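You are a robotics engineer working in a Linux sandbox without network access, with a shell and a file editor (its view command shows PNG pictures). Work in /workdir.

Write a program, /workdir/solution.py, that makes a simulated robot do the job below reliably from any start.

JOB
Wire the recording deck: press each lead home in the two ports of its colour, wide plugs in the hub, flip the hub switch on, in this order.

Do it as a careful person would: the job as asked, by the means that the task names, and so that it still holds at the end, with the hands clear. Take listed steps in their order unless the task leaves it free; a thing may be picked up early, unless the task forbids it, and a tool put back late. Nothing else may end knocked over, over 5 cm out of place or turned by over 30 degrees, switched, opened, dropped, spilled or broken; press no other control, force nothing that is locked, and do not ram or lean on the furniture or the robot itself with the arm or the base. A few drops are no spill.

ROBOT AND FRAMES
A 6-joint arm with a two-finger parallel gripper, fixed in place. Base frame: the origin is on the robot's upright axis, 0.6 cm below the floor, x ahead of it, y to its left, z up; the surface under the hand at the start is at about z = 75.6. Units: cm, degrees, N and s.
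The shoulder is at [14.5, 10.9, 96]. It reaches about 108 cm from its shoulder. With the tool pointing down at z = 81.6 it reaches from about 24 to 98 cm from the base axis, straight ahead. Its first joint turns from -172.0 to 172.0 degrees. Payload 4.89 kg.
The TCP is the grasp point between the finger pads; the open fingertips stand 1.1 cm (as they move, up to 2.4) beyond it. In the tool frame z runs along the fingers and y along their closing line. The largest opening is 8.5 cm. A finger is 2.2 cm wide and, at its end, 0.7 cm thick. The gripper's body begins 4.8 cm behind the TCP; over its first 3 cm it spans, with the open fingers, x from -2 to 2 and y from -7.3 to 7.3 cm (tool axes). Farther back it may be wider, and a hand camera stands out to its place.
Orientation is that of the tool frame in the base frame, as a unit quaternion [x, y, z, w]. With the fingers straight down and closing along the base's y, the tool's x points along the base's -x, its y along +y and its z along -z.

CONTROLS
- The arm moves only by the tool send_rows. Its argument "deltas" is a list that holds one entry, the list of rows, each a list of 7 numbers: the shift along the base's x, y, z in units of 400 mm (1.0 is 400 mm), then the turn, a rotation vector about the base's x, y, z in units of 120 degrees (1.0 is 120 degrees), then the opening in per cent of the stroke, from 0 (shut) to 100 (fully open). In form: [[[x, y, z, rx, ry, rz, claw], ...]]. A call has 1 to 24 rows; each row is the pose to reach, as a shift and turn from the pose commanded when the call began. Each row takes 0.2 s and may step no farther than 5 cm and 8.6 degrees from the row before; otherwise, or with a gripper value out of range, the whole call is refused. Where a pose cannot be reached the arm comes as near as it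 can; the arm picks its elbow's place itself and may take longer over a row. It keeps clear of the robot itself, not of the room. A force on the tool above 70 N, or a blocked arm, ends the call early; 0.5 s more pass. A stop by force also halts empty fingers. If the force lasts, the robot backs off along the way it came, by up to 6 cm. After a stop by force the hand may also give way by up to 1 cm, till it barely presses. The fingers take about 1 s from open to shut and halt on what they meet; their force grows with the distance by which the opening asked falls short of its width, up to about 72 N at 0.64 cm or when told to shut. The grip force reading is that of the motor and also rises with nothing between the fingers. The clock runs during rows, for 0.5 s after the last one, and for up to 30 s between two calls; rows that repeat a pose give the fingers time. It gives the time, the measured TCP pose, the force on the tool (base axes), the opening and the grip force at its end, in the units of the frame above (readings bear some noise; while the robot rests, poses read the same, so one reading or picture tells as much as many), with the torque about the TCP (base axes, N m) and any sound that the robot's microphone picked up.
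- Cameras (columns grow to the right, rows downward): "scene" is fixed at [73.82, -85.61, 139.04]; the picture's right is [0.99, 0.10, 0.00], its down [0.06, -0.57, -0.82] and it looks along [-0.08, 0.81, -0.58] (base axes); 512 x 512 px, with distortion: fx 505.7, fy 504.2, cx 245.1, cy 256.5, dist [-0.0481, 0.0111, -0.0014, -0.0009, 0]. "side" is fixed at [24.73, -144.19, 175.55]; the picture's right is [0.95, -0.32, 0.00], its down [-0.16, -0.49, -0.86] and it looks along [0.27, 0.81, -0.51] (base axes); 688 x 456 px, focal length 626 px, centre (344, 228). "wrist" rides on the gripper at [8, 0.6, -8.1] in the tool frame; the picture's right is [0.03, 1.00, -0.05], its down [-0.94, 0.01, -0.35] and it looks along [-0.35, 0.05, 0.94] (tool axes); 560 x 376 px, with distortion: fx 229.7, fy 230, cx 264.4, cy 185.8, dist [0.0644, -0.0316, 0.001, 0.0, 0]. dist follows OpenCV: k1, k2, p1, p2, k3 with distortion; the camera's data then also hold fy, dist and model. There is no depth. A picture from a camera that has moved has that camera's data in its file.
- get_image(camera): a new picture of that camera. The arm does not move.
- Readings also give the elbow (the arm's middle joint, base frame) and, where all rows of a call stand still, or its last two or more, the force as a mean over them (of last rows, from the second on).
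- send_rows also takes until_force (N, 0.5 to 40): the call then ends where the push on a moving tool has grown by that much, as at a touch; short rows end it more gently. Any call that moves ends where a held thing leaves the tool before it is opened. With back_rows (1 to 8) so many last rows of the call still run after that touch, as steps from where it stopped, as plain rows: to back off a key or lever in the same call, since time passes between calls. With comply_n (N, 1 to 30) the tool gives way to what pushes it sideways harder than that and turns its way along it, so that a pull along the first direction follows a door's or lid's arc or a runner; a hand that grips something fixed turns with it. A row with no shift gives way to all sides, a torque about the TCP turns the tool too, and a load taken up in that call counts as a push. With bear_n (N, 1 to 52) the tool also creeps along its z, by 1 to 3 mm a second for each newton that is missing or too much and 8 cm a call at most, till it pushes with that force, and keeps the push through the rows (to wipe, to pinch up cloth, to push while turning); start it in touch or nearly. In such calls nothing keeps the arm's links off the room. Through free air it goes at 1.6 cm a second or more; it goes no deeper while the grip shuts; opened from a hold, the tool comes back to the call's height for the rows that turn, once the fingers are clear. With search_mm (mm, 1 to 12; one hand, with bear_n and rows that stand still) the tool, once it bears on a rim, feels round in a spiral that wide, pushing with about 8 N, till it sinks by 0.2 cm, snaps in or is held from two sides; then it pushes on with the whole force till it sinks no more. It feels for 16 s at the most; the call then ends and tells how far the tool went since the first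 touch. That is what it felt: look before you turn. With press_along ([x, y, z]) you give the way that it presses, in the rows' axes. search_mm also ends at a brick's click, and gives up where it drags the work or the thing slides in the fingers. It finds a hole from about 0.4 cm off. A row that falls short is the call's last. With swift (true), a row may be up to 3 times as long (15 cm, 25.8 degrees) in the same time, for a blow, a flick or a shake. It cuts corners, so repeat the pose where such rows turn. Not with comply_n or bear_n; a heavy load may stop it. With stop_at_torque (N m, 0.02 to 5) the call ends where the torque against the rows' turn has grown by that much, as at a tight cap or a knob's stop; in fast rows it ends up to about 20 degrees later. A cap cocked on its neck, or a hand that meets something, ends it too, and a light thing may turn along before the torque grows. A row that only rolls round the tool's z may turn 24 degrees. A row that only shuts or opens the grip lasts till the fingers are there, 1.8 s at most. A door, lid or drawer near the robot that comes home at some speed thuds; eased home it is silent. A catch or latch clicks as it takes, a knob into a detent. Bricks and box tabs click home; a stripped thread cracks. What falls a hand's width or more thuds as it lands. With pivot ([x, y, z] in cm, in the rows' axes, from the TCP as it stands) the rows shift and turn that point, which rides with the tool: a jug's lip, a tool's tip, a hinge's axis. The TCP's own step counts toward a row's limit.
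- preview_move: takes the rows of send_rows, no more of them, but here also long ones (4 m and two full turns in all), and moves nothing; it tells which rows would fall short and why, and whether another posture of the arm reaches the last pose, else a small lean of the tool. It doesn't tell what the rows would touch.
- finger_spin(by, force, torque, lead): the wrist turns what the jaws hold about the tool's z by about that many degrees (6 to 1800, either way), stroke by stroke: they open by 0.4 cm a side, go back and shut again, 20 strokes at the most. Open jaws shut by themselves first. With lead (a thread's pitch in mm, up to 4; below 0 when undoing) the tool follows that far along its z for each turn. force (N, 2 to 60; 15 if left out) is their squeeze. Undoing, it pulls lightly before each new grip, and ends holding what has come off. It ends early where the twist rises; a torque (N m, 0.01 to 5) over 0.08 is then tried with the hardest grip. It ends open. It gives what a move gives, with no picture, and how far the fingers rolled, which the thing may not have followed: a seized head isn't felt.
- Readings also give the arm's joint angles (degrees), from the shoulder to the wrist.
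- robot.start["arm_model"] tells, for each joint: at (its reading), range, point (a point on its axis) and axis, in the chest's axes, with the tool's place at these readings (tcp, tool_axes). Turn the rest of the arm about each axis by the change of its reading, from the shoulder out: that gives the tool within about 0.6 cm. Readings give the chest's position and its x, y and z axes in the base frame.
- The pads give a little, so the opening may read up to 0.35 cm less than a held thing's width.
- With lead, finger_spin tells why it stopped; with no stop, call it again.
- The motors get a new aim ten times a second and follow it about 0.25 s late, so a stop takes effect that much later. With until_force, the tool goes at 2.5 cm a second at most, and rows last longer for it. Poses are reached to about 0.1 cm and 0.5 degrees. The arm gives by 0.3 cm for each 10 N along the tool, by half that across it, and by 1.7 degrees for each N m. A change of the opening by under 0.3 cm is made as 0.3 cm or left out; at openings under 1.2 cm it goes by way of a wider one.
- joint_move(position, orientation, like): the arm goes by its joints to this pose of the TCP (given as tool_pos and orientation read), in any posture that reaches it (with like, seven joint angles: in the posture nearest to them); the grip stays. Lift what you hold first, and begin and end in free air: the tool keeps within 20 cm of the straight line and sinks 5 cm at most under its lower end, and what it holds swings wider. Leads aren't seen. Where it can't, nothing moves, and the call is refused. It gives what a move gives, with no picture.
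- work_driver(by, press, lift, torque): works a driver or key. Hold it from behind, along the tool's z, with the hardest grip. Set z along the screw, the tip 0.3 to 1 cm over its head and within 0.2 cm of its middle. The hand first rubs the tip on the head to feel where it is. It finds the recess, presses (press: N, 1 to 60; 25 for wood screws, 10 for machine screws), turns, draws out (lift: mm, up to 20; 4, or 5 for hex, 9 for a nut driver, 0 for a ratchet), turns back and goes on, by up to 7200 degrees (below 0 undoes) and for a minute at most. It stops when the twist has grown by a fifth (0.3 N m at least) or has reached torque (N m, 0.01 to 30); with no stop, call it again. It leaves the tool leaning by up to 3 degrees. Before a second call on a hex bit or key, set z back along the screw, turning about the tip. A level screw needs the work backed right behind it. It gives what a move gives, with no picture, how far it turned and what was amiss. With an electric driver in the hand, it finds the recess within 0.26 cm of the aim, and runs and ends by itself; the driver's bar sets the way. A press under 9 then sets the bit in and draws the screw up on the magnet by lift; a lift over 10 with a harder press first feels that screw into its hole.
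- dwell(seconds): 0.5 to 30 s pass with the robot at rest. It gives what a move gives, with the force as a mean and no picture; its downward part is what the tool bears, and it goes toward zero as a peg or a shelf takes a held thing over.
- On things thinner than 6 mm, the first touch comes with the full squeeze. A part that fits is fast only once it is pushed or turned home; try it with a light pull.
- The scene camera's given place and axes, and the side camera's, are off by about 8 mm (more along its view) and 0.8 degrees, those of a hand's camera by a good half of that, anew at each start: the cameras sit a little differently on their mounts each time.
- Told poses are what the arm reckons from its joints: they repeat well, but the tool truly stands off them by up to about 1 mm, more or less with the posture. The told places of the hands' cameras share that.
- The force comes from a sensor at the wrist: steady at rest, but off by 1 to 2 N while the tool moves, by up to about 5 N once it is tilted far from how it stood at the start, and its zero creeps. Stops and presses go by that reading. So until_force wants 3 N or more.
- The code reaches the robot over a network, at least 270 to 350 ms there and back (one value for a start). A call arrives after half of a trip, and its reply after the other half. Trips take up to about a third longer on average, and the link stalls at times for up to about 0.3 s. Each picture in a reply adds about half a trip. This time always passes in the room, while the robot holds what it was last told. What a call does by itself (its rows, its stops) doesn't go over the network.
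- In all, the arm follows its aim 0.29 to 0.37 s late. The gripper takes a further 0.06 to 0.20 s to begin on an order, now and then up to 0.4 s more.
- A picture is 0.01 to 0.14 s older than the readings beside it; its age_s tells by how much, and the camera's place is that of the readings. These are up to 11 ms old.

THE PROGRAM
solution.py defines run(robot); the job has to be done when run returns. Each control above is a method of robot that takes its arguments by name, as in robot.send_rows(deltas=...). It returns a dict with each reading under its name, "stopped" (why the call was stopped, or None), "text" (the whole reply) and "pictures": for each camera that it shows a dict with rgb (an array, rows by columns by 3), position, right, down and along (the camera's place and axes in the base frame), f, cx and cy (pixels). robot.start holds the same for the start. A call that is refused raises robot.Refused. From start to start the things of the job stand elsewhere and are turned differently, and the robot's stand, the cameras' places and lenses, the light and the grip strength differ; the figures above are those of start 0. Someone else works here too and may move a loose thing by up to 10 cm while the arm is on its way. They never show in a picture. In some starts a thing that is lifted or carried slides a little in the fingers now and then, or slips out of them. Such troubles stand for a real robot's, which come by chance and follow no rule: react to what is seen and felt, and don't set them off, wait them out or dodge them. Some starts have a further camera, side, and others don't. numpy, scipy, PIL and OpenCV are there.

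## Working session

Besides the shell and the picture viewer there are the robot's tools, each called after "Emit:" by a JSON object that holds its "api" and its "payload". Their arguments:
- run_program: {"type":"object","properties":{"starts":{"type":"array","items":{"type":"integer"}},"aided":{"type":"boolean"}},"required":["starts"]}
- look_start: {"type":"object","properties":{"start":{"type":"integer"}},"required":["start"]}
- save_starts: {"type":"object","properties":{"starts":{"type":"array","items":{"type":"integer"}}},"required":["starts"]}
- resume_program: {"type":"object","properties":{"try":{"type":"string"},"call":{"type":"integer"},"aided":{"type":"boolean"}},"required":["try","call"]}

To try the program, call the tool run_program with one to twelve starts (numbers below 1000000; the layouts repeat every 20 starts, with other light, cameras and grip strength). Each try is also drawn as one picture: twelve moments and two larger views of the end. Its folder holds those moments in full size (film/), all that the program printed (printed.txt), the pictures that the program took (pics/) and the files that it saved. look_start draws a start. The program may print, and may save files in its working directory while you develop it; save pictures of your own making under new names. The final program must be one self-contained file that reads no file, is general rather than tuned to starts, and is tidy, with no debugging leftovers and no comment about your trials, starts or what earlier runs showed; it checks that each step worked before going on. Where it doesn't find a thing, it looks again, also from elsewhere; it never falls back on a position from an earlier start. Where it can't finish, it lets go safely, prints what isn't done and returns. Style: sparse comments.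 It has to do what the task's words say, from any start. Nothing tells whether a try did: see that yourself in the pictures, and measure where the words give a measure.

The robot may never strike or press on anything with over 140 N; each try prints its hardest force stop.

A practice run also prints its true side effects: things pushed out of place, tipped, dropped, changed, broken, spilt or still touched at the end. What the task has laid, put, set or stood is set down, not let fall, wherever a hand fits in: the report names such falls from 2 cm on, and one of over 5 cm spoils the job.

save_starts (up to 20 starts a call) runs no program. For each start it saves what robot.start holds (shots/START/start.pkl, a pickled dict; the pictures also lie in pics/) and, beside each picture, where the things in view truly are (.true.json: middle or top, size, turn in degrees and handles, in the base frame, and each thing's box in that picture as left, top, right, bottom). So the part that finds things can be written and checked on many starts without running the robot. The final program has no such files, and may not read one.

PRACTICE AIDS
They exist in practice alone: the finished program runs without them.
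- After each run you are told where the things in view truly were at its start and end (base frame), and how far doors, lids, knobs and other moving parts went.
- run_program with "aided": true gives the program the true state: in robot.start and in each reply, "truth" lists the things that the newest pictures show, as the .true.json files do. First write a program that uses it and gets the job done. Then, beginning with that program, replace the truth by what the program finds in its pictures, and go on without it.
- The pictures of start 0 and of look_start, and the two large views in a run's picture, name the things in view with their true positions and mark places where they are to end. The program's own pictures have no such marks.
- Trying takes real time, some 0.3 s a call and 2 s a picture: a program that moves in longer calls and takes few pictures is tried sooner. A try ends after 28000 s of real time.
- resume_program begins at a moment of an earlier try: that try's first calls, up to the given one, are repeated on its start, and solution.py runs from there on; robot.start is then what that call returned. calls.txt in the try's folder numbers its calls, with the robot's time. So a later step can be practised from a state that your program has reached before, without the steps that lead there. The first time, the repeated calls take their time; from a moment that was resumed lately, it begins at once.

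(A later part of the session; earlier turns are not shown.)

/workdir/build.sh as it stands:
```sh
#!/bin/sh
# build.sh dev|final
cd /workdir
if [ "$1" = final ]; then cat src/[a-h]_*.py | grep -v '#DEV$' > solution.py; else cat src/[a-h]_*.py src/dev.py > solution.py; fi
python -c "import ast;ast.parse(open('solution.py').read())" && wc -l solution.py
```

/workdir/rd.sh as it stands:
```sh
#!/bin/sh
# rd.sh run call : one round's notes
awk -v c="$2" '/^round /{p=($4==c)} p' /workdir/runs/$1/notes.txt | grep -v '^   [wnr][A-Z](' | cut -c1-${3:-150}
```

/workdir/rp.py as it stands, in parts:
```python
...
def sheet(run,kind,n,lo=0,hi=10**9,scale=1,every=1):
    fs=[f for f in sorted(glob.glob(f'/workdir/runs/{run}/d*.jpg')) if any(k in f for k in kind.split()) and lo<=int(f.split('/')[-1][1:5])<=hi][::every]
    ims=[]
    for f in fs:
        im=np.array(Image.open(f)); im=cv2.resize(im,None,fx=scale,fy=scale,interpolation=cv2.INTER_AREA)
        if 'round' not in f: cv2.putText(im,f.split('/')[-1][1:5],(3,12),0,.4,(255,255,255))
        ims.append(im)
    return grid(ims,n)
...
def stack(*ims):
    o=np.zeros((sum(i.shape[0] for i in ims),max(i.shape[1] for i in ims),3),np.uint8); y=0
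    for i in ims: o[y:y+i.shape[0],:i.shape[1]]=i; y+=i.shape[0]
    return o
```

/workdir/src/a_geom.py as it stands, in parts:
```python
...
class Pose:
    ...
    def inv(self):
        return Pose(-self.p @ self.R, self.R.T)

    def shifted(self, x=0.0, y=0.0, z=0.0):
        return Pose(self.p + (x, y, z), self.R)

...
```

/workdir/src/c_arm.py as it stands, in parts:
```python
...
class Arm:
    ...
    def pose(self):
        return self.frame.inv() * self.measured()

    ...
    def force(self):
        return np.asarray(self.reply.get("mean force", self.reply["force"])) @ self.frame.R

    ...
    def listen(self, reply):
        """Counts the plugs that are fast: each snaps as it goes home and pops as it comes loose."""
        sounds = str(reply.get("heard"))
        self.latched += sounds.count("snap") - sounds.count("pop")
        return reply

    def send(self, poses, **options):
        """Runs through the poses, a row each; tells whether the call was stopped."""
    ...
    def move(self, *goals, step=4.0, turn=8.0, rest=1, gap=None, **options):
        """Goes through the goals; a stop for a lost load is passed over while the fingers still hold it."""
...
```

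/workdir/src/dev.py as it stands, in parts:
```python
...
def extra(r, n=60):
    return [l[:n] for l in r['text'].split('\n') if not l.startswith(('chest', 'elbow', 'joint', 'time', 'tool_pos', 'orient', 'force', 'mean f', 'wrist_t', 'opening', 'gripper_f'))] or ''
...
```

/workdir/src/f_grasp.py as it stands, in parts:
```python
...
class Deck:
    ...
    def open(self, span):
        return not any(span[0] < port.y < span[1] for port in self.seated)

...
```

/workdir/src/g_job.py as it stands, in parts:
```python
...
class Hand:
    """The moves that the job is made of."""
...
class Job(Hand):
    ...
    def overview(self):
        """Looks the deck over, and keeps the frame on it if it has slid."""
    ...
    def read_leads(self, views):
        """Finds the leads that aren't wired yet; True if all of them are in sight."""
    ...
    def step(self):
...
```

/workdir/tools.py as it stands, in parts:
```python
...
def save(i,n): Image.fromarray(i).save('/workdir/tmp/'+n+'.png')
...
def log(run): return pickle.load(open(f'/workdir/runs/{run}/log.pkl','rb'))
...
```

```bash
cd /workdir && cat runs/035_start17/printed.txt | cut -c1-200 && cat > src/x15.py <<'E'
def _tell(self, port, s):
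    arm = self.arm
    r = arm.listen(arm.robot.get_image(camera='wrist')); t = ''; ref = []
    for q in r['truth']:
        P = arm.frame.inv()(q['centre'])
        if q['name'] == f'{port.kind.name} {port.colour} plug' and abs(P[1] - port.y) < 4:
            t = f"plug {P - (0, port.y, 0)} yaw {(q['yaw'] - arm.frame.yaw) % 180 - 90:.0f} tilt {q['tilt'] - 90}"
        elif 'plug' in q['name'] and port.colour not in q['name'] and abs(P[1] - port.y) < 9: ref.append(P[0])
    print(s, f"t{arm.reply['time'] % 100:.1f}", arm.pose.p - self.home.p, arm.force.round(0), arm.reply['opening'], extra(arm.reply, 28), t, f'ref {np.mean(ref):.2f}')
def push2(self, home, tip):
    arm = self.arm; self.home = home
    port = min(self.deck.ports, key=lambda p: abs(p.y - home.p[1]))
    latched = arm.latched
    def go(x):
        arm.move(home.shifted(x), step=0.15, rest=2)
        d = arm.pose.p - home.p
        return f'{d[0]:.2f}:{-arm.force[0]:.1f}' + str(extra(arm.reply, 20))
    x = -0.9
    for rows in ((-2.0, 1.0, 0.3), (-2.7, 1.3, 0.3), (-3.3, 1.6, 0.4), (-4.5, 2.5, 0.4)):
        out = []
        for x in np.arange(x, x + 6, 0.25):
            out.append(go(x))
            if arm.force[0] < -4.5: break
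        zero = arm.pose.p[0] - home.p[0] + 0.5
        print('in', *out); _tell(self, port, f'zero {zero:.2f}')
        arm.move(home.shifted(zero + rows[0]), step=1, rest=2)
        arm.send([home.shifted(zero + k) for k in (*rows[1:], rows[-1], rows[-1])], **({'swift': True} if rows[1] - rows[0] > 4.95 else {}))
        _tell(self, port, f'jab {rows}')
        x = zero + rows[-1]
        if arm.latched > latched:
            out = []
            for x in np.arange(x, x - 2.5, -0.25):
                out.append(go(x))
                if arm.latched <= latched: break
            print('pull', *out); _tell(self, port, 'pulled')
            if arm.latched > latched: break
    raise LookupError
Hand.push = push2
def experiment(job):
    job.read_leads(job.overview()); job.step()
E
python mkres.py x15 1 031_start17:360
```

```text
in 0 0 -0.66:1.3 -0.61:2.6 -0.50:5.0 -0.45:7.7
    t12.9 [-1.19 -0.01  2.35] [-8. -1.  1.] P 6 1.28  plug [-1.86  0.01  2.52] yaw 0 tilt 0 ref -1.42
   out -0.47:2.0 -0.69:0.9 -0.90:0.5 -1.03:0.5
in -0.12 0 -0.74:0.5 -0.63:2.3 -0.52:5.4 -0.50:7.0
    t30.0 [-1.24 -0.12  2.34] [-7. -0.  0.] P 5 1.28  plug [-1.97 -0.07  2.52] yaw 0 tilt 0 ref -1.42
   out -0.51:3.3 -0.62:1.2 -0.80:0.4 -1.03:0.3
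in 0.12 0 -0.74:0.6 -0.63:2.1 -0.55:5.7
    t45.2 [-1.29  0.13  2.34] [-6. -1.  1.] P 5 1.28  plug [-2.04  0.15  2.52] yaw 0 tilt 0 ref -1.42
   out -0.64:1.0 -0.84:0.5 -1.07:0.4 -1.26:0.3
in 0 -0.2 -0.74:0.7 -0.68:2.9 -0.51:4.7 -0.47:7.2
    t61.9 [-1.2  -0.05  2.32] [-7. -1.  5.] P 6 1.28  plug [-1.86  0.01  2.52] yaw 0 tilt 0 ref -1.42
   out -0.48:2.4 -0.63:0.7 -0.90:0.2 -1.13:0.1
in 0 0.2 -0.76:0.6 -0.59:0.7 -0.58:3.5 -0.50:7.3
    t79.0 [-1.25 -0.03  2.55] [-7. -1.  0.] P 4 1.28  plug [-1.96  0.03  2.72] yaw 0 tilt 0 ref -1.32
   out -0.53:1.1 -0.70:0.8 -0.85:0.4 -1.06:0.3
z -0.25 t95.6 [-0.91 -0.04  2.36] [-9. -0.  4.] P 5 1.28  plug [-1.66 -0.02  2.52] yaw -1 tilt -1 ref -1.22
z -0.5 t99.9 [-0.61 -0.03  2.33] [-9. -1. 10.] P 9 1.28  plug [-1.35  0.02  2.52] yaw -1 tilt 0 ref -1.01
z -0.75 t4.0 [-0.49 -0.01  2.3 ] [-11.  -0.  14.] P 13 1.28  plug [-1.15 -0.02  2.42] yaw -1 tilt 0 ref -0.91
z -1.0 t8.2 [-0.27  0.    2.29] [-12.  -0.  17.] P 11 1.28  plug [-0.94  0.05  2.42] yaw -1 tilt 0 ref -0.79
z -1.25 t12.4 [-0.01 -0.01  2.26] [-12.  -1.  22.] P 15 1.28  plug [-0.74  0.01  2.42] yaw -1 tilt 1 ref -0.60
   out 0.68:-0.3 0.37:1.6 0.28:0.6 0.07:0.2 -0.16:0.6 -0.31:0.2
EXC
1925 solution.py
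```

Emit:
{"api": "resume_program", "payload": {"try": "031_start17", "call": 359, "aided": true}}

```text
start 17: the program ran to its end; ended at 840 s after 49 calls; force stops 0; side effects: rd yellow b is still touched; picture: runs/036_start17/film.png
truly, at the start (base frame, cm): red lead middle [67.0, 9.1, 76.4]; wide red plug middle [74.3, 16.2, 76.6], turned -69.0 degrees; narrow red plug middle [77.3, 14.1, 76.6], turned -49.0 degrees; yellow lead middle [59.8, 44.1, 76.4]; wide yellow plug middle [71.5, 43.4, 76.6], turned -108.0 degrees; narrow yellow plug middle [69.1, 41.5, 76.6], turned -81.0 degrees; green lead middle [69.5, -6.7, 76.6]; wide green plug middle [80.5, -2.0, 76.6], turned -79.0 degrees; narrow green plug middle [80.0, -9.6, 76.6], turned -83.0 degrees; white lead middle [64.3, 22.7, 76.4]; wide white plug middle [74.6, 27.4, 76.6], turned -84.0 degrees; narrow white plug middle [75.7, 19.4, 76.6], turned -90.0 degrees; orange lead middle [65.5, -2.8, 76.4]; round orange plug middle [74.1, 5.2, 76.7], turned -49.0 degrees; round orange plug middle [76.3, 0.0, 76.7], turned -58.0 degrees; blue lead middle [62.8, 31.7, 76.4]
truly, at the end (base frame, cm): red lead middle [67.0, 8.8, 76.4]; wide red plug middle [74.4, 16.2, 76.6], turned -62.0 degrees; narrow red plug middle [77.1, 14.0, 76.6], turned -50.0 degrees; yellow lead middle [65.1, 30.6, 77.7]; wide yellow plug middle [76.8, 24.8, 78.5], turned 101.0 degrees; narrow yellow plug middle [73.4, 40.4, 78.5], turned 101.0 degrees; green lead middle [64.8, 29.6, 77.4]; wide green plug middle [76.1, 28.1, 78.5], turned 102.0 degrees; narrow green plug middle [74.7, 34.1, 78.5], turned 99.0 degrees; white lead middle [64.7, 1.7, 76.5]; wide white plug middle [74.8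, 7.1, 76.6], turned -80.0 degrees; narrow white plug middle [75.9, -0.3, 76.6], turned -77.0 degrees; orange lead middle [69.0, -7.7, 76.5]; round orange plug middle [78.8, -1.8, 76.7], turned -71.0 degrees; round orange plug middle [79.9, -5.9, 76.7], turned -63.0 degrees; blue lead middle [67.2, -10.2, 76.4]
in -0.92:0.6 -0.71:0.8 -0.51:4.7
zero -0.01 t10.3 [-0.51 -0.03  0.  ] [-5. -0. -0.] 1.28  plug [-1.96  0.03  2.52] yaw 0 tilt 0 ref -1.42
jab (-2.0, 1.0, 0.3) t14.2 [ 0.32 -0.04  0.  ] [ 1. -0. -1.] 1.28  plug [-1.15 -0.01  2.52] yaw 0 tilt 0 ref -0.81
in 0.30:-1.4 0.32:6.2
zero 0.82 t17.8 [ 0.32 -0.04  0.02] [-6. -2.  1.] 1.28  plug [-1.15 -0.01  2.52] yaw 0 tilt 0 ref -0.81
jab (-2.7, 1.3, 0.3) t21.9 [ 1.3  -0.01 -0.03] [ 5.  2. -3.] 1.28 ['heard: snap'] plug [-0.13 -0.    2.42] yaw 0 tilt 1 ref -0.30
pull 1.30:-5.2 1.12:-5.4 0.87:-5.7 0.63:-6.0 0.29:-4.7 0.06:-5.6 -0.23:-5.2 -0.42:-5.4 -0.68:-6.4 -0.94:-6.1
pulled t39.1 [-0.94 -0.05 -0.03] [ 6.  1. -2.] 1.28  plug [-2.37  0.01  2.42] yaw 0 tilt 1 ref -2.24
EXC
```

```bash
cd /workdir && grep -l "pop" runs/*/notes.txt runs/*/printed.txt 2>/dev/null; grep -B6 -h "pop" runs/*/notes.txt runs/*/printed.txt | cut -c1-170 | head -80
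```

```text
runs/013_start0/notes.txt
runs/013_start1/notes.txt
runs/013_start3/notes.txt
runs/013_start5/notes.txt
runs/013_start6/notes.txt
runs/013_start8/notes.txt
   landed [0.03 0.   0.01] 
   shut 1.32 72.0 
      -0.05 [-0.15  0.04  0.03] [-3.04 -0.31  0.33] 1.28 
      0.30 [-0.03  0.05  0.06] [-11.59   0.51   1.93] 1.28 
      0.65 [0.25 0.05 0.04] [-13.85  -1.05   4.14] 1.28 
      tap 2.0 [ 1.16 -0.02 -0.03] [ 7.09 -1.06  4.1 ] 1.28 
      tap 3.2 [ 2.68  0.02 -0.05] [0.36 0.19 3.4 ] 1.28 ['heard: pop']
--
   landed [0.05 0.02 0.08] 
   shut 1.32 28.3 
      -0.13 [-0.23  0.02  0.08] [-3.09  0.94  0.62] 1.32 
      0.22 [-0.18  0.02  0.1 ] [-12.39   0.38   3.57] 1.32 
      0.57 [0.18 0.01 0.1 ] [-15.05  -0.75   3.26] 1.32 
      tap 2.0 [ 1.09 -0.04  0.03] [5.26 0.37 4.  ] 1.27 
      tap 3.2 [ 2.59  0.03 -0.13] [-0.48  0.29  4.5 ] 1.27 ['heard: pop']
--
  -> wide green to 8.5
   close [ 0.05 -0.02 -0.  ] -1 0.67
   grasp cost 2.67 firm False body False gap 1.57 [-3.7  -0.06  0.22] skew 0 lean 8 z 0.45 true [-0.1  -0.02 -0.06] 0 tilt 90
   landed [-0.    0.04 -0.02] 
   shut 0.25 71.5 
   aside [-5.75  9.75] 1
   carried [0.71 0.85 0.89] 0.2 ['heard: pop']
--
   landed [-0.03  0.02  0.01] 
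   shut 1.32 71.8 
      -0.12 [-0.21  0.02  0.03] [-3.9  -1.22  3.29] 1.32 
      0.23 [-0.11  0.02  0.05] [-9.35 -1.99  4.89] 1.29 
      0.58 [0.27 0.04 0.04] [-9.34 -1.14  3.97] 1.29 
      tap 2.0 [ 1.22  0.05 -0.02] [8.17 1.33 5.2 ] 1.29 
      tap 3.2 [ 2.71  0.05 -0.02] [ 1.34 -0.03  6.4 ] 1.29 ['heard: pop']
--
      -0.34 [-0.44  0.03  0.06] [-2.71 -0.68  1.83] 1.31 
      0.01 [-0.42  0.03  0.08] [-11.33  -1.16   4.1 ] 1.31 
      0.36 [-0.37  0.03  0.09] [-22.94  -2.09   6.5 ] 1.28 
      0.66 [0.13 0.02 0.09] [-16.51  -1.38   5.34] 1.28 
      tap 2.0 [0.82 0.03 0.01] [3.1  0.17 5.4 ] 1.31 
      tap 3.2 [ 2.85  0.05 -0.03] [15.6   0.12  2.8 ] 1.31 
      tap 4.4 [ 4.8   0.   -0.35] [0.8  0.02 0.5 ] 1.31 ['heard: pop']
--
      -0.16 [-0.25  0.03  0.03] [-2.25  1.73  1.26] 1.29 
      0.19 [-0.23  0.03  0.05] [-12.41  -0.29   3.75] 1.29 
      0.54 [-0.22  0.03  0.06] [-21.9   -0.66   5.39] 1.29 
      0.88 [0.22 0.07 0.05] [-21.08  -0.3    3.61] 1.29 
      tap 2.0 [ 0.82  0.03 -0.06] [3.93 2.02 4.1 ] 1.33 
      tap 3.2 [ 2.63  0.06 -0.05] [12.35  4.64  2.2 ] 1.33 
      tap 4.4 [ 4.59  0.02 -0.34] [0.84 1.27 0.1 ] 1.33 ['heard: pop']
--
      -0.09 [-0.19  0.    0.  ] [-2.21 -3.94  1.27] 1.33 
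      0.26 [-0.17 -0.    0.02] [-15.49  -4.08   3.29] 1.27 
      0.61 [-0.14 -0.01  0.04] [-24.8   -5.3    4.95] 1.27 
      0.85 [0.4  0.04 0.03] [-14.82  -3.72   3.13] 1.27 
      tap 2.0 [ 1.16  0.05 -0.04] [ 5.12 -0.8   4.5 ] 1.33 
      tap 3.2 [ 2.95  0.08 -0.1 ] [10.53 -0.32  2.5 ] 1.33 
      tap 4.4 [ 4.98  0.1  -0.36] [ 0.89 -0.45  0.4 ] 1.33 ['heard: pop']
```

```bash
cd /workdir && ./rd.sh 031_start1 138; ./rd.sh 031_start7 45; ./rd.sh 031_start7 69;  ./rd.sh 031_start7 90; ./rd.sh 031_start7 161; ./rd.sh 031_start7 223; ./rd.sh 031_start7 313; ./build.sh dev; python - <<'E'
from rp import *
save(stack(sheet('031_start7','round',2,0,100,1),sheet('031_start7','grasp',5,0,400,1)),'a')
E
```

```text
round 3 call 138 t 301 seated 0 latched 0 slid 0.0
  plan 11.1 B[-31,-21]2 G[18,27]2 O[-30,-21]2 R[-29,-2]2>-5 W[-0,8]2>-16 Y[25,31]2
  -> move red [-25.5  -6.5]
   pinch inf [-19.  -22.3]
   FAILED
  shift [0. 0. 0.] [-0.  0.  0.] 21 21
round 0 call 45 t 68 seated 0 latched 0 slid 0.0
  plan 6.1 B[7,18]2>-27 G[-31,-22]2>11 O[-17,-9]2>-27 R[-6,2]2 W[3,7]2>-16 Y[20,33]2
  -> move green [-25.5  24.5]
   pinch 0.4 [-29.7 -25.2] [-29.06 -25.05   0.  ] -12 -102
   landed [ 0.03  0.01 -0.05] ['stopped in row 3: the force on the tool changed by as much a']
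   shut 0.0 84.0 
   FAILED
  shift [0. 0. 0.] [ 0. -0. -0.] 20 20
round 1 call 69 t 116 seated 0 latched 0 slid 0.0
  plan 6.7 B[7,18]2>-27 G[-31,-21]2>27 O[-17,-9]2>-27 R[-6,2]2 W[3,7]2>-16 Y[20,33]2
  -> move green [-25.5  24.5]
   pinch 0.9 [-29.7 -25.2] [-28.41 -23.42   0.  ] -37 -127
   landed [0.04 0.02 0.95] ['stopped in row 4: the force on the tool changed by as much a']
   FAILED
  shift [0. 0. 0.] [ 0. -0. -0.] 20 20
round 2 call 90 t 159 seated 0 latched 0 slid 0.0
  plan 7.2 B[7,18]2>-27 G[-31,-21]2>27 O[-17,-9]2>-27 R[-6,2]2 W[3,7]2>-16 Y[20,33]2
  -> move green [-25.5  24.5]
   pinch 1.0 [-29.8 -25.8] [-28.82 -26.95   0.  ] 36 -54
   landed [ 0.01 -0.02  0.39] ['stopped in row 6: the force on the tool changed by as much a']
   shut 0.0 87.5 
   FAILED
  shift [0. 0. 0.] [ 0.  0. -0.] 22 22
round 5 call 161 t 299 seated 0 latched 0 slid 0.0
  plan 8.7 B[7,18]2>-27 G[-32,-20]2>27 O[-17,-9]2>-27 R[-6,2]2 W[3,7]2>-16 Y[20,33]2
  -> move green [-25.5  24.5]
   pinch 2.1 [-30.7 -25.1] [-30.05 -23.7    0.  ] -11 -101
   landed [ 0.07 -0.01 -0.11] ['stopped in row 5: the force on the tool changed by as much a']
   shut 0.04 93.0 
   up 0.04 [-0.3   0.02 -0.1 ] flip True 
   laid [-0.06  0.01  0.02] 0.04 135.2 
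  shift [0. 0. 0.] [ 0. -0. -0.] 20 20
round 7 call 223 t 458 seated 0 latched 0 slid 0.0
  plan 5.7 B[-29,-9]2>-27 G[18,32]2 O[-17,-9]2>-27 R[-6,2]2 W[3,7]2>-16 Y[20,33]2
  -> move blue [-25.5 -25.5]
   pinch 0.1 [ -2.4 -29. ] [ -2.52 -28.69   0.  ] 97 -173
   landed [ 0.02  0.06 -0.08] ['stopped in row 5: the force on the tool changed by as much a']
   shut 0.0 86.4 
   FAILED
  shift [0. 0. 0.] [ 0.  0. -0.] 21 20
round 10 call 313 t 665 seated 0 latched 0 slid 0.0
  plan 3.2 B[-28,-23]2 G[18,32]2 O[-26,-18]2 R[-6,2]2 W[2,7]2>-11 Y[20,33]2
  -> move white [-25.5 -11.5]
   pinch 1.8 [-23.2   1.8] [-22.81   3.1    0.  ] -26 64
   landed [0.01 0.02 0.3 ] ['stopped in row 6: the force on the tool changed by as much a']
   shut 0.0 71.3 
   FAILED
  shift [0. 0. 0.] [ 0.  0. -0.] 20 20
1925 solution.py
```

View /workdir/tmp/a.png

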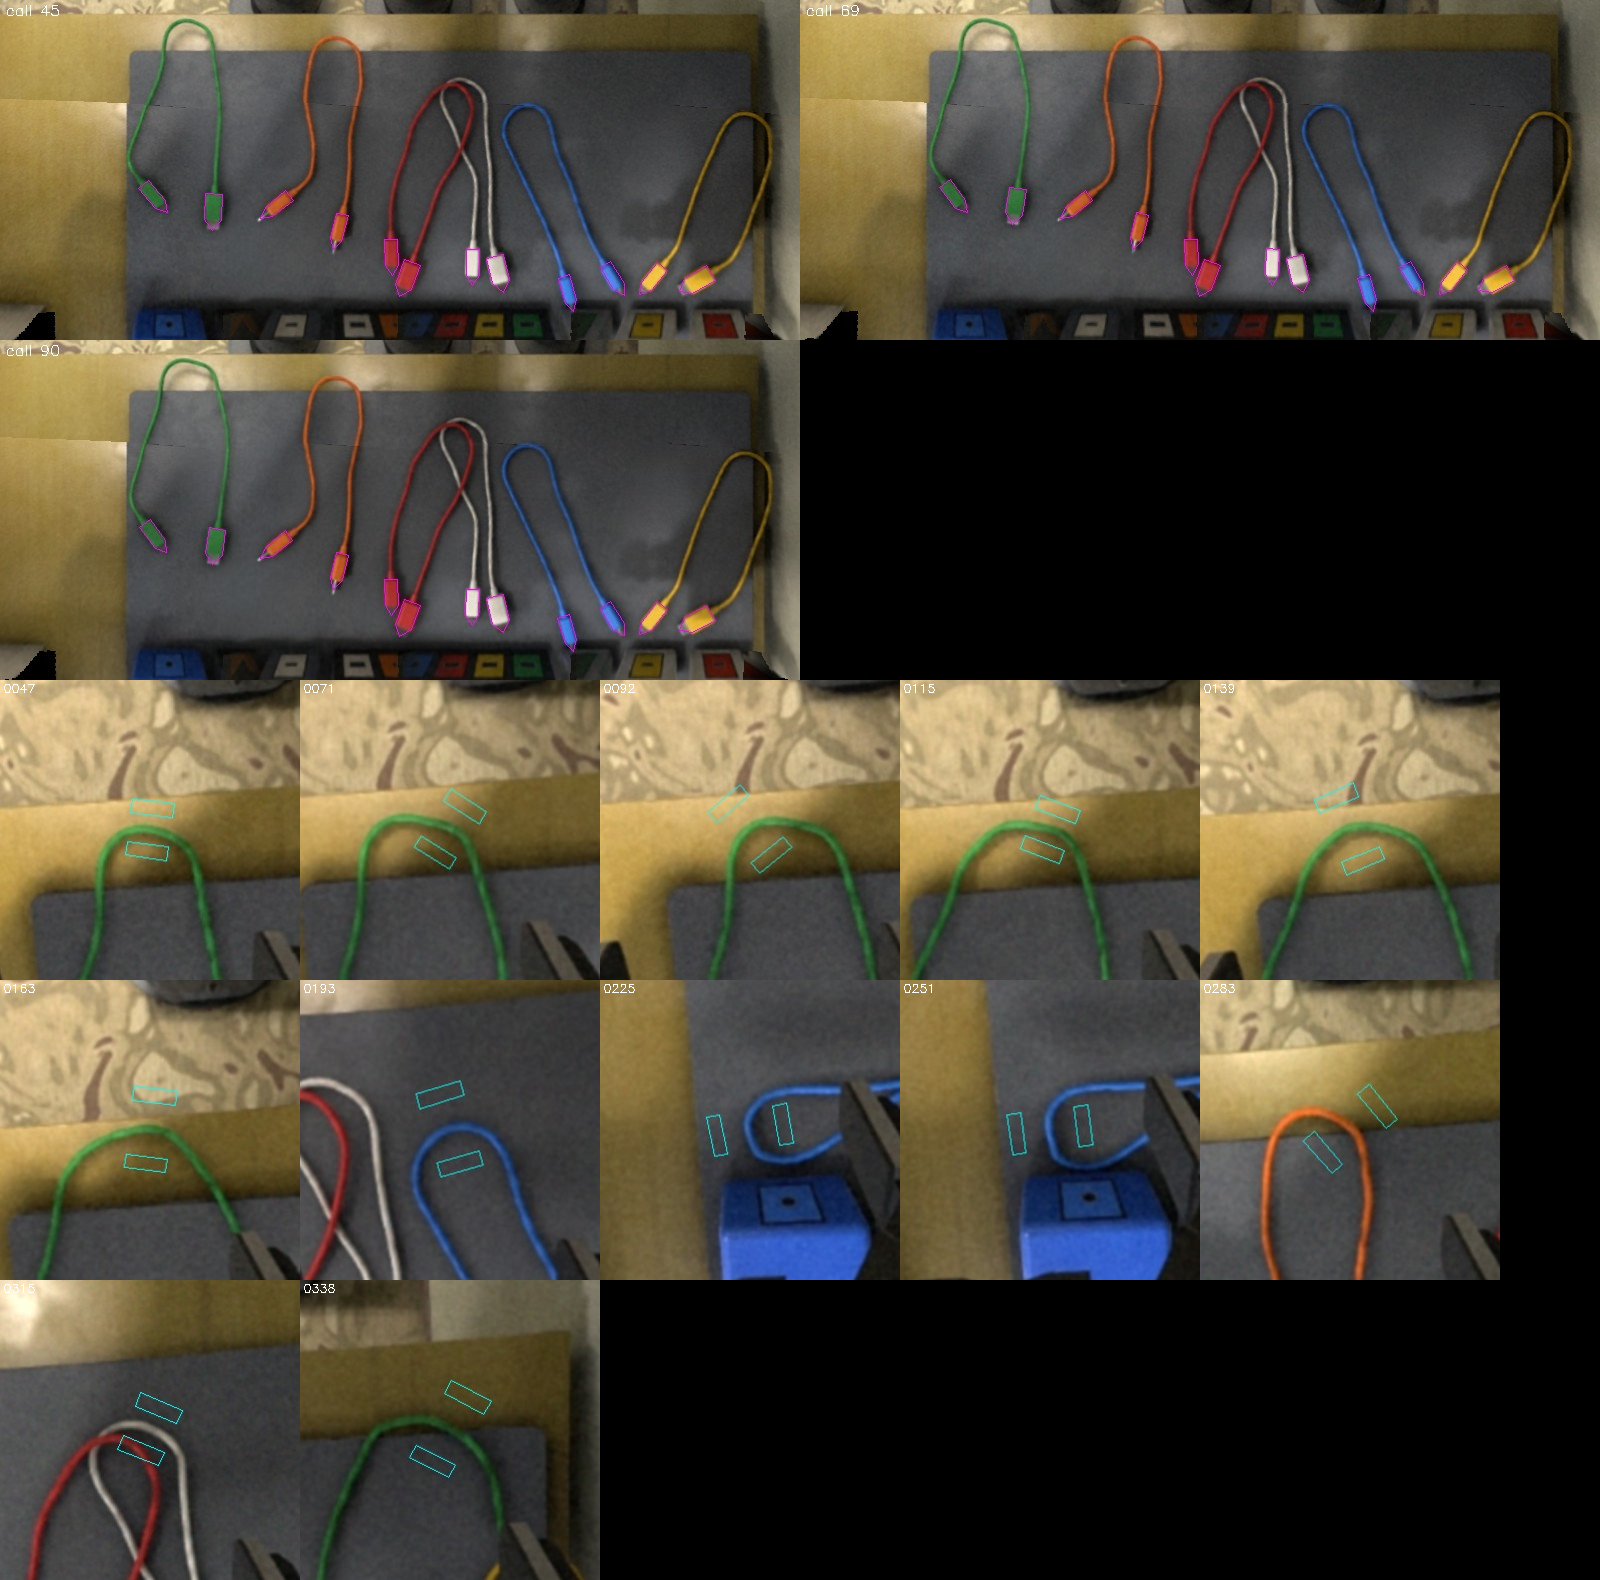

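```bash
cd /workdir && grep -h -A12 "def tap\|tap " src_015/g_job.py | head -50; for f in runs/01[2-5]*/notes.txt; do grep -B2 -H " tap " $f | cut -c6-130; done | head -120
```

```text
013_start0/notes.txt-      0.05 [-0.31  0.01  0.02] [-12.04   0.77   1.03] 1.28 
013_start0/notes.txt-      0.40 [ 0.2  -0.02 -0.01] [-9.24  0.37  0.28] 1.28 
013_start0/notes.txt:      tap 2.0 [ 1.16 -0.11 -0.06] [8.13 0.36 2.7 ] 1.28 ['heard: snap']

013_start0/notes.txt-      0.30 [-0.03  0.05  0.06] [-11.59   0.51   1.93] 1.28 
013_start0/notes.txt-      0.65 [0.25 0.05 0.04] [-13.85  -1.05   4.14] 1.28 
013_start0/notes.txt:      tap 2.0 [ 1.16 -0.02 -0.03] [ 7.09 -1.06  4.1 ] 1.28 
013_start0/notes.txt:      tap 3.2 [ 2.68  0.02 -0.05] [0.36 0.19 3.4 ] 1.28 ['heard: pop']
013_start0/notes.txt:      tap 4.4 [ 4.69  0.03 -0.35] [-0.19 -0.46 -0.6 ] 1.28 
013_start1/notes.txt-      0.05 [-0.3  -0.01 -0.02] [-14.3   -0.62   1.13] 1.27 
013_start1/notes.txt-      0.40 [ 0.06  0.01 -0.03] [-13.94  -0.45   2.73] 1.27 
013_start1/notes.txt:      tap 2.0 [ 0.92 -0.04 -0.08] [ 6.47 -0.26  3.7 ] 1.27 ['heard: snap']

013_start1/notes.txt-      0.05 [-0.21  0.03 -0.01] [-10.96  -0.86   0.91] 1.27 
013_start1/notes.txt-      0.40 [0.09 0.03 0.  ] [-12.39  -1.43   1.37] 1.27 
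013_start1/notes.txt:      tap 2.0 [ 1.04  0.07 -0.07] [7.74 1.74 1.8 ] 1.27 
013_start1/notes.txt:      tap 3.2 [ 2.61  0.02 -0.05] [-0.4  -0.05  4.2 ] 1.27 
013_start1/notes.txt:      tap 4.4 [ 4.61  0.04 -0.38] [-0.45  0.34 -1.  ] 1.27 

013_start1/notes.txt-      0.22 [-0.18  0.02  0.1 ] [-12.39   0.38   3.57] 1.32 
013_start1/notes.txt-      0.57 [0.18 0.01 0.1 ] [-15.05  -0.75   3.26] 1.32 
013_start1/notes.txt:      tap 2.0 [ 1.09 -0.04  0.03] [5.26 0.37 4.  ] 1.27 
013_start1/notes.txt:      tap 3.2 [ 2.59  0.03 -0.13] [-0.48  0.29  4.5 ] 1.27 ['heard: pop']
013_start1/notes.txt:      tap 4.4 [ 4.92 -0.13 -0.12] [ 8.4  -3.18 -0.3 ] 1.32 ['heard: snap']

013_start1/notes.txt-      0.05 [-0.23 -0.01 -0.17] [-8.35  0.52 -1.3 ] 1.27 
013_start1/notes.txt-      0.40 [ 0.14  0.01 -0.18] [-8.78  1.08 -1.28] 1.27 
013_start1/notes.txt:      tap 2.0 [ 0.81 -0.04 -0.22] [-0.98 -0.23  3.4 ] 1.27 
013_start1/notes.txt:      tap 3.2 [ 2.23 -0.06 -0.41] [-0.37 -0.45 -1.2 ] 1.27 
013_start1/notes.txt:      tap 4.4 [ 4.13 -0.02 -0.38] [ 0.09  0.35 -1.3 ] 1.27 

013_start1/notes.txt-      0.05 [-0.18  0.03 -0.02] [-9.17  0.55  0.16] 1.27 
013_start1/notes.txt-      0.40 [ 0.21  0.04 -0.02] [-8.81  0.91  0.57] 1.27 
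013_start1/notes.txt:      tap 2.0 [ 0.92 -0.04 -0.29] [-0.71  0.33  0.9 ] 1.27 
013_start1/notes.txt:      tap 3.2 [ 2.38 -0.02 -0.41] [-0.05 -0.36 -0.1 ] 1.27 
013_start1/notes.txt:      tap 4.4 [ 4.44 -0.04 -0.35] [ 0.13 -0.05 -1.5 ] 1.27 

013_start1/notes.txt-      0.75 [ 0.01  0.06 -0.03] [-9.31  0.48 -2.4 ] 1.27 ['out of reach, approached as far as the arm can
013_start1/notes.txt-      1.10 [ 0.14  0.02 -0.05] [-9.46  3.43 -1.59] 1.27 
013_start1/notes.txt:      tap 2.0 [ 0.16  0.01 -0.07] [-8.93  0.25  1.8 ] 1.27 ['out of reach, approached as far as the arm 
013_start1/notes.txt:      tap 3.2 [ 0.16 -0.07 -0.01] [-9.53  2.12 -0.  ] 1.27 ['out of reach, approached as far as the arm 
013_start1/notes.txt:      tap 4.4 [ 0.34 -0.14  0.25] [-9.86  0.6   0.9 ] 1.27 ['out of reach, approached as far as the arm 

013_start1/notes.txt-      1.09 [ 0.41  0.08 -0.  ] [-10.     1.69   0.55] 1.27 
013_start1/notes.txt-      1.44 [ 0.42  0.07 -0.  ] [-10.03   1.8    0.6 ] 1.27 ['out of reach, approached as far as the arm 
013_start1/notes.txt:      tap 2.0 [ 0.52 -0.08 -0.16] [-10.17  -0.78   1.1 ] 1.27 ['out of reach, approached as far as the a
013_start1/notes.txt:      tap 3.2 [ 0.62 -0.07  0.02] [-10.89   1.84   0.9 ] 1.27 ['out of reach, approached as far as the a
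013_start1/notes.txt:      tap 4.4 [ 0.75 -0.18  0.21] [-10.93   0.04   1.9 ] 1.27 ['out of reach, approached as far as the a

013_start1/notes.txt-      3.20 [-0.09 -0.43 -0.04] [-9.79  0.75  0.2 ] 1.36 ['out of reach, approached as far as the arm can
013_start1/notes.txt-      3.55 [ 0.05 -0.52 -0.06] [-10.34   2.13   0.97] 1.36 
013_start1/notes.txt:      tap 2.0 [-2.22 -0.65 -0.44] [-0.36 -0.   -1.  ] 1.36 
013_start1/notes.txt:      tap 3.2 [-3.67 -0.67 -0.38] [-1.05 -0.23 -0.8 ] 1.32 
013_start1/notes.txt:      tap 4.4 [-4.61 -0.71 -0.43] [-0.42  0.08 -0.2 ] 1.32 

013_start1/notes.txt-      2.85 [ 0.   -0.53 -0.08] [-6.6   0.49 -0.5 ] 1.32 ['out of reach, approached as far as the arm can
013_start1/notes.txt-      3.20 [ 0.1  -0.5  -0.08] [-8.54 -0.04  0.54] 1.32 
013_start1/notes.txt:      tap 2.0 [-1.83 -0.58 -0.4 ] [ 0.02  0.5  -0.5 ] 1.32 
013_start1/notes.txt:      tap 3.2 [-3.08 -0.56 -0.41] [-0.86  0.74 -0.6 ] 1.32 
013_start1/notes.txt:      tap 4.4 [-3.78 -0.52 -0.37] [-0.5   0.02 -0.7 ] 1.32 

013_start1/notes.txt-      1.45 [-0.18 -0.2   0.  ] [-10.12   1.64  -0.2 ] 1.32 ['out of reach, approached as far as the arm 
013_start1/notes.txt-      1.80 [ 0.04 -0.27  0.  ] [-9.89  1.64 -0.83] 1.32 
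013_start1/notes.txt:      tap 2.0 [-0.57 -0.35 -0.4 ] [-0.43  0.8  -0.6 ] 1.32 
013_start1/notes.txt:      tap 3.2 [ 0.04 -0.34 -0.26] [-8.69  0.44 -0.5 ] 1.32 ['out of reach, approached as far as the arm 
013_start1/notes.txt:      tap 4.4 [ 0.07 -0.39 -0.06] [-8.4   1.61 -0.2 ] 1.32 ['out of reach, approached as far as the arm 

013_start1/notes.txt-      1.67 [ 0.03 -0.16 -0.01] [-8.71  0.3  -0.2 ] 1.32 ['out of reach, approached as far as the arm can
013_start1/notes.txt-      2.02 [ 0.26 -0.17  0.  ] [-10.18   2.73   0.48] 1.32 
013_start1/notes.txt:      tap 2.0 [-0.44 -0.24 -0.41] [-0.54 -0.62 -0.9 ] 1.32 
013_start1/notes.txt:      tap 3.2 [ 0.27 -0.26 -0.28] [-5.66  0.1  -1.  ] 1.32 ['out of reach, approached as far as the arm 
013_start1/notes.txt:      tap 4.4 [ 0.3  -0.3  -0.04] [-9.77  0.42  1.  ] 1.32 ['out of reach, approached as far as the arm 
013_start10/notes.txt-      0.84 [-0.05  0.02 -0.01] [-26.4   -3.57   4.5 ] 1.28 
013_start10/notes.txt-      1.03 [ 0.33  0.   -0.03] [-21.    -1.86   3.01] 1.31 
013_start10/notes.txt:      tap 2.0 [ 0.7  -0.01 -0.13] [-4.78 -0.52  1.6 ] 1.31 ['heard: snap']
013_start3/notes.txt-      0.23 [-0.11  0.02  0.05] [-9.35 -1.99  4.89] 1.29 
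013_start3/notes.txt-      0.58 [0.27 0.04 0.04] [-9.34 -1.14  3.97] 1.29 
013_start3/notes.txt:      tap 2.0 [ 1.22  0.05 -0.02] [8.17 1.33 5.2 ] 1.29 
013_start3/notes.txt:      tap 3.2 [ 2.71  0.05 -0.02] [ 1.34 -0.03  6.4 ] 1.29 ['heard: pop']
013_start3/notes.txt:      tap 4.4 [ 4.67  0.01 -0.36] [ 1.06 -0.05  0.3 ] 1.29 
013_start5/notes.txt-      0.36 [-0.37  0.03  0.09] [-22.94  -2.09   6.5 ] 1.28 
013_start5/notes.txt-      0.66 [0.13 0.02 0.09] [-16.51  -1.38   5.34] 1.28 
013_start5/notes.txt:      tap 2.0 [0.82 0.03 0.01] [3.1  0.17 5.4 ] 1.31 
013_start5/notes.txt:      tap 3.2 [ 2.85  0.05 -0.03] [15.6   0.12  2.8 ] 1.31 
013_start5/notes.txt:      tap 4.4 [ 4.8   0.   -0.35] [0.8  0.02 0.5 ] 1.31 ['heard: pop']
013_start6/notes.txt-      0.54 [-0.22  0.03  0.06] [-21.9   -0.66   5.39] 1.29 
013_start6/notes.txt-      0.88 [0.22 0.07 0.05] [-21.08  -0.3    3.61] 1.29 
013_start6/notes.txt:      tap 2.0 [ 0.82  0.03 -0.06] [3.93 2.02 4.1 ] 1.33 
013_start6/notes.txt:      tap 3.2 [ 2.63  0.06 -0.05] [12.35  4.64  2.2 ] 1.33 
013_start6/notes.txt:      tap 4.4 [ 4.59  0.02 -0.34] [0.84 1.27 0.1 ] 1.33 ['heard: pop']
013_start8/notes.txt-      0.61 [-0.14 -0.01  0.04] [-24.8   -5.3    4.95] 1.27 
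013_start8/notes.txt-      0.85 [0.4  0.04 0.03] [-14.82  -3.72   3.13] 1.27 
013_start8/notes.txt:      tap 2.0 [ 1.16  0.05 -0.04] [ 5.12 -0.8   4.5 ] 1.33 
013_start8/notes.txt:      tap 3.2 [ 2.95  0.08 -0.1 ] [10.53 -0.32  2.5 ] 1.33 
013_start8/notes.txt:      tap 4.4 [ 4.98  0.1  -0.36] [ 0.89 -0.45  0.4 ] 1.33 ['heard: pop']
```

```bash
cd /workdir && grep -H "^round" runs/0{18,26,31}*/notes.txt | awk '$8!=$10' | cut -c6-90 | head -30; ./rd.sh 026_start15 740 | tail -50; ./rd.sh 026_start15 816 | tail -20
```

```text
018_start1/notes.txt:round 9 call 357 t 777 seated 4 latched 3 slid 0.2
018_start1/notes.txt:round 10 call 398 t 862 seated 4 latched 3 slid 0.2
018_start1/notes.txt:round 11 call 419 t 900 seated 4 latched 3 slid 0.2
018_start1/notes.txt:round 12 call 455 t 976 seated 4 latched 3 slid 0.2
018_start1/notes.txt:round 13 call 473 t 1006 seated 4 latched 3 slid 0.2
018_start1/notes.txt:round 14 call 513 t 1087 seated 4 latched 3 slid 0.2
018_start1/notes.txt:round 15 call 554 t 1170 seated 4 latched 3 slid 0.2
018_start1/notes.txt:round 16 call 578 t 1218 seated 4 latched 3 slid 0.2
018_start1/notes.txt:round 17 call 618 t 1298 seated 4 latched 3 slid 0.2
018_start1/notes.txt:round 18 call 657 t 1378 seated 4 latched 3 slid 0.2
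018_start1/notes.txt:round 19 call 697 t 1458 seated 4 latched 3 slid 0.2
018_start1/notes.txt:round 20 call 736 t 1536 seated 4 latched 3 slid 0.2
018_start1/notes.txt:round 21 call 760 t 1584 seated 4 latched 3 slid 0.2
018_start3/notes.txt:round 12 call 446 t 1003 seated 5 latched 4 slid 0.3
018_start3/notes.txt:round 13 call 487 t 1088 seated 5 latched 4 slid 0.3
018_start3/notes.txt:round 14 call 505 t 1118 seated 5 latched 4 slid 0.3
018_start3/notes.txt:round 15 call 523 t 1149 seated 5 latched 4 slid 0.3
018_start3/notes.txt:round 16 call 541 t 1180 seated 5 latched 4 slid 0.3
018_start3/notes.txt:round 17 call 582 t 1264 seated 5 latched 4 slid 0.6
018_start3/notes.txt:round 18 call 623 t 1349 seated 5 latched 4 slid 1.0
018_start3/notes.txt:round 19 call 663 t 1433 seated 5 latched 4 slid 1.6
018_start3/notes.txt:round 20 call 704 t 1518 seated 5 latched 4 slid 2.1
018_start3/notes.txt:round 21 call 722 t 1549 seated 5 latched 4 slid 2.1
018_start3/notes.txt:round 22 call 763 t 1634 seated 5 latched 4 slid 2.5
018_start3/notes.txt:round 23 call 804 t 1718 seated 5 latched 4 slid 2.8
018_start3/notes.txt:round 24 call 845 t 1802 seated 5 latched 4 slid 3.4
018_start3/notes.txt:round 25 call 886 t 1887 seated 5 latched 4 slid 3.8
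018_start3/notes.txt:round 26 call 904 t 1918 seated 5 latched 4 slid 3.8
018_start4/notes.txt:round 6 call 254 t 570 seated 1 latched 0 slid 0.5
018_start7/notes.txt:round 24 call 794 t 1649 seated 7 latched 6 slid 1.1
round 21 call 740 t 1591 seated 9 latched 9 slid 0.7
   seat green 14.5 [-0.15 -0.23 -0.03] 0.68 [0.99 0.98 0.99]
  plan 0.0 B[-31,-23]2 O[-22,-5]1
   round [ -8.93 -21.27   0.55] -23 score 0.92 grasp 0.0 cost 1.0
  -> round orange to -20.5
   close [0.2  0.02 0.  ] 0 0.85
   grasp cost 0.01 firm True body True gap 2.14 [-0.45  0.05  0.22] skew -0 lean 8 z 0.55 true [-0.17 -0.07  0.16] 0 tilt 94
   landed [ 0.01 -0.05 -0.  ] 
   shut 1.21 29.2 
   carried [-0.19 -0.46 -1.34] 1.21 
   held [0.13 0.04 0.01] pitch 0.4 score 0.43 kept 0.43 true [-0.37 -0.07  0.13] 1 tilt 94
      -1.35 [-1.3   0.04  0.  ] [ 0.06  0.37 -1.35] 1.21 
      -1.00 [-1.03 -0.05  0.03] [-1.15  0.13 -1.66] 1.21 
      -0.65 [-1.02 -0.05  0.06] [-12.54   0.95  -0.24] 1.21 
      -0.30 [-0.42 -0.07 -0.21] [-6.64 -1.22 -4.34] 1.21 
      jab -0.64 [ 0.09 -0.06 -0.23] [-1.11 -2.27 -1.  ] 
      0.51 [ 0.12 -0.06 -0.22] [-11.24  -2.08  -3.39] 1.21 
     @back [-3.21  0.03  2.21] plug [-1.23 -0.14  2.31] yaw -1 tilt 3
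     @down [-3.19  0.04 -0.02] plug [-1.23 -0.14  2.31] yaw -1 tilt 3
     @touch [-2.94  0.03  0.13] plug [-1.23 -0.14  2.31] yaw -1 tilt 3
      lever 0 [-2.93  0.    0.05] [-6.88  4.4  28.4 ] P -18 
      lever -3 [-2.96 -0.02  0.05] [-14.21   5.04  27.92] P 24 
      lever -6 [-3.1  -0.04  0.04] [-18.53   6.37  29.34] P 23 
      lever -9 [-3.26 -0.06  0.05] [-23.69   6.34  30.33] P 28 
     @lifted [-3.32  0.01  0.68] plug [-1.21 -0.04  2.41] yaw -2 tilt 2
     @touch [-2.93 -0.03  0.11] plug [-1.21 -0.04  2.31] yaw -2 tilt 3
      lever 0 [-2.94 -0.07  0.03] [-12.12   4.06  43.01] P -22 
      lever -3 [-2.93 -0.07  0.03] [-16.16   4.86  41.21] P 24 
      lever -6 [-3.03 -0.09  0.04] [-20.36   3.5   42.1 ] P 34 
      lever -9 [-3.19 -0.08  0.03] [-25.92   5.27  43.86] P 36 
     @lifted [-3.27 -0.01  0.7 ] plug [-1.21 -0.04  2.41] yaw -2 tilt 2
     @touch [-2.92  0.01  0.15] plug [-1.23 -0.14  2.31] yaw -1 tilt 3
      lever 0 [-2.91 -0.03  0.03] [-10.02   6.32  43.35] P -26 
      lever -3 [-2.93 -0.02  0.03] [-14.65   4.91  41.92] P 16 
      lever -6 [-3.03 -0.03  0.03] [-21.1    7.64  43.5 ] P 30 
      lever -9 [-3.19 -0.18  0.04] [-23.61   4.98  45.65] P -2 
     @lifted [-3.2  -0.02  0.58] plug [-1.13 -0.15  2.51] yaw -1 tilt -3
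   shut 0.55 12.4 
   holds
  shift [0.2  0.   0.16] [ 0.13 -0.    0.12] 19 12
      lever 0 [-2.69 -0.03  0.01] [-8.25  0.85 30.25] P -20 
      lever -3 [-2.69 -0.04  0.01] [-14.28   1.76  29.78] P 23 
      lever -6 [-2.83 -0.02  0.03] [-18.85  -0.32  30.13] P 31 
      lever -9 [-2.97 -0.03  0.03] [-24.51   1.16  32.98] P 36 
     @lifted [-3.04 -0.09  0.62] plug [-1.29 -0.09  2.38] yaw 0 tilt 0
     @touch [-2.62 -0.02  0.06] plug [-1.29 -0.09  2.38] yaw 0 tilt 1
      lever 0 [-2.63 -0.02  0.  ] [-11.94   1.02  43.8 ] P -27 
      lever -3 [-2.63 -0.02 -0.  ] [-19.89   2.14  45.31] P 27 
      lever -6 [-2.75 -0.01  0.01] [-24.83   0.25  45.87] P 44 
      lever -9 [-2.9  -0.    0.03] [-29.95  -0.09  48.61] P 48 
     @lifted [-2.97 -0.04  0.58] plug [-1.29 -0.09  2.38] yaw 0 tilt 0
     @touch [-2.61  0.01  0.01] plug [-1.29 -0.09  2.38] yaw 0 tilt 0
      lever 0 [-2.61 -0.02 -0.01] [-12.24   0.87  43.38] P -25 
      lever -3 [-2.62 -0.02 -0.01] [-19.65   1.92  44.94] P 26 
      lever -6 [-2.72 -0.01 -0.01] [-23.56  -0.08  43.46] P 42 
      lever -9 [-2.93 -0.05 -0.  ] [-29.66  -0.82  48.05] P 24 
     @lifted [-3.04 -0.    0.59] plug [-1.29 -0.09  2.38] yaw 0 tilt 0
   shut 0.55 27.0 
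   holds
  shift [0. 0. 0.] [0. 0. 0.] 21 13
```

```bash
cd /workdir && cat > pn.py <<'E'
import sys,glob,re,os
for d in sorted(glob.glob(f'/workdir/runs/{sys.argv[1]}*'),key=lambda d:int(d.split('start')[-1])):
    if not os.path.exists(d+'/notes.txt'): continue
    out=[]
    for r in re.split(r'\nround ',open(d+'/notes.txt').read())[1:]:
        if 'pinch' not in r and 'body False' not in r: continue
        m=re.search(r'landed \[(.*?)\](.*)\n\s+shut (\S+) (\S+)',r)
        if m: out.append(f"{float(m[1].split()[2]):.2f}{'s' if 'stopped' in m[2] else ''}:{m[3]}"); g=m[4]
    print(d.split('start')[-1],g,*out)
E
python pn.py 031; python pn.py 026; python - <<'E'
from tools import *
L=log('031_start7')
for i in list(range(47,56))+list(range(225,234))+list(range(251,259)):
    n,k,r=L[i]
    if 'opening' in r: print(i,r['tool_pos'],r['force'],r.get('mean force'),r['opening'],r['gripper_force'],(r['stopped'] or '')[:30])
E
```

```text
0 72.4 0.01s:0.24 -0.01s:0.24 -0.02s:0.24 -0.01s:0.2 -0.01s:0.24 -0.01s:0.12 -0.03s:0.24 0.25s:0.28 -0.01s:0.24 -0.02s:0.16
1 27.6 0.01s:0.24 -0.01s:0.28 0.01s:0.28 -0.01s:0.24 -0.03s:0.32
4 28.4 0.27s:0.29 -0.08s:0.32 -0.07s:0.29 -0.07s:0.29 -0.12s:0.32 -0.07s:0.32 -0.06s:0.29
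7 92.6 -0.05s:0.0 0.39s:0.0 -0.06s:0.0 -0.09s:0.0 -0.11s:0.04 -0.10s:0.2 -0.08s:0.0 -0.12s:0.12 -0.12s:0.2 0.30s:0.0 -0.09s:0.24
14 57.7 0.04s:0.24 -0.03s:0.24 -0.02s:0.2 -0.06s:0.2 -0.05s:0.24 -0.07s:0.24 0.01s:0.24 -0.06s:0.24 -0.03s:0.2 -0.05s:0.2
16 58.4 -0.04s:0.13 -0.11s:0.24 -0.05s:0.24 -0.08s:0.24 -0.07s:0.24 -0.11s:0.24 -0.09s:0.24
17 84.2 0.11s:0.2 0.03s:0.2 0.04s:0.24 0.04s:0.24 0.05s:0.24 0.06s:0.04 0.04s:0.2 0.02s:0.12 0.01s:0.16 0.23s:0.16 0.02s:0.08
18 27.7 -0.02s:0.29 -0.06s:0.32 -0.06s:0.32 -0.08s:0.29 0.30s:0.29 -0.07s:0.29 -0.07s:0.29 -0.07s:0.24
19 48.4 -0.04s:0.29 -0.09s:0.29 -0.08s:0.29 -0.07s:0.23 -0.02s:0.29 -0.06s:0.21 -0.07s:0.29
22 85.8 -0.07s:0.19 -0.08s:0.19 -0.09s:0.24 -0.09s:0.24 -0.06s:0.24 -0.08s:0.24 -0.00s:0.24 -0.06s:0.6 -0.06s:0.6
0 65.8 0.06:0.2 -0.01:0.24 0.02:0.24 -0.01:0.2 -0.01:0.12 -0.01:0.08 0.02:0.04 -0.00:0.16 0.02:0.16 0.01:0.24 0.02:0.24 -0.01:0.16 -0.02:0.24 0.04:0.08 0.07:0.08 0.03:0.08 0.07:0.08
1 27.8 0.07s:0.24 0.02:0.28 0.02:0.28 0.01s:0.28 0.03:0.24 0.08:0.28 0.01:0.24
3 71.7 0.02:0.25 0.04:0.25 0.06:0.25 -0.01:0.25 -0.01:0.25 0.00:0.08 -0.00:0.17 0.06:0.25
4 29.0 0.00:0.29 -0.01:0.29 -0.03:0.29 -0.04:0.29 -0.08:0.29 0.03:0.21 0.07:0.25 0.04:0.29
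7 96.7 0.03:0.0 0.03:0.0 0.02:0.0 -0.03:0.0 0.01:0.0 -0.05:0.0 -0.01:0.0 0.00:0.04 -0.00:0.04 -0.07:0.0 -0.02:0.2 -0.08:0.2 0.32s:0.0 -0.02:0.08 -0.03:0.04 0.01:0.12 0.08:0.16 0.19s:0.04 0.31s:0.0 -0.01:0.24 0.16s:0.28 0.01:0.24
14 58.4 0.08:0.24 0.01:0.2 -0.04:0.16 0.02:0.0 -0.02:0.24 -0.01:0.24 0.02:0.2 -0.03:0.24
15 28.5 0.07:0.27 0.01:0.27 0.03:0.31 0.00:0.47 -0.00:0.47 0.07:0.27 0.05:0.31 -0.01:0.27 0.09s:0.27
16 59.3 -0.00:0.2 0.01:0.24 0.00:0.24 -0.03:0.24 0.07:0.24 -0.03:0.24 0.04:0.24Traceback (most recent call last):
  File "<stdin>", line 2, in <module>
  File "/workdir/tools.py", line 21, in log
    def log(run): return pickle.load(open(f'/workdir/runs/{run}/log.pkl','rb'))
                                     ~~~~^^^^^^^^^^^^^^^^^^^^^^^^^^^^^^^^^^^^^
FileNotFoundError: [Errno 2] No such file or directory: '/workdir/runs/031_start7/log.pkl'
```

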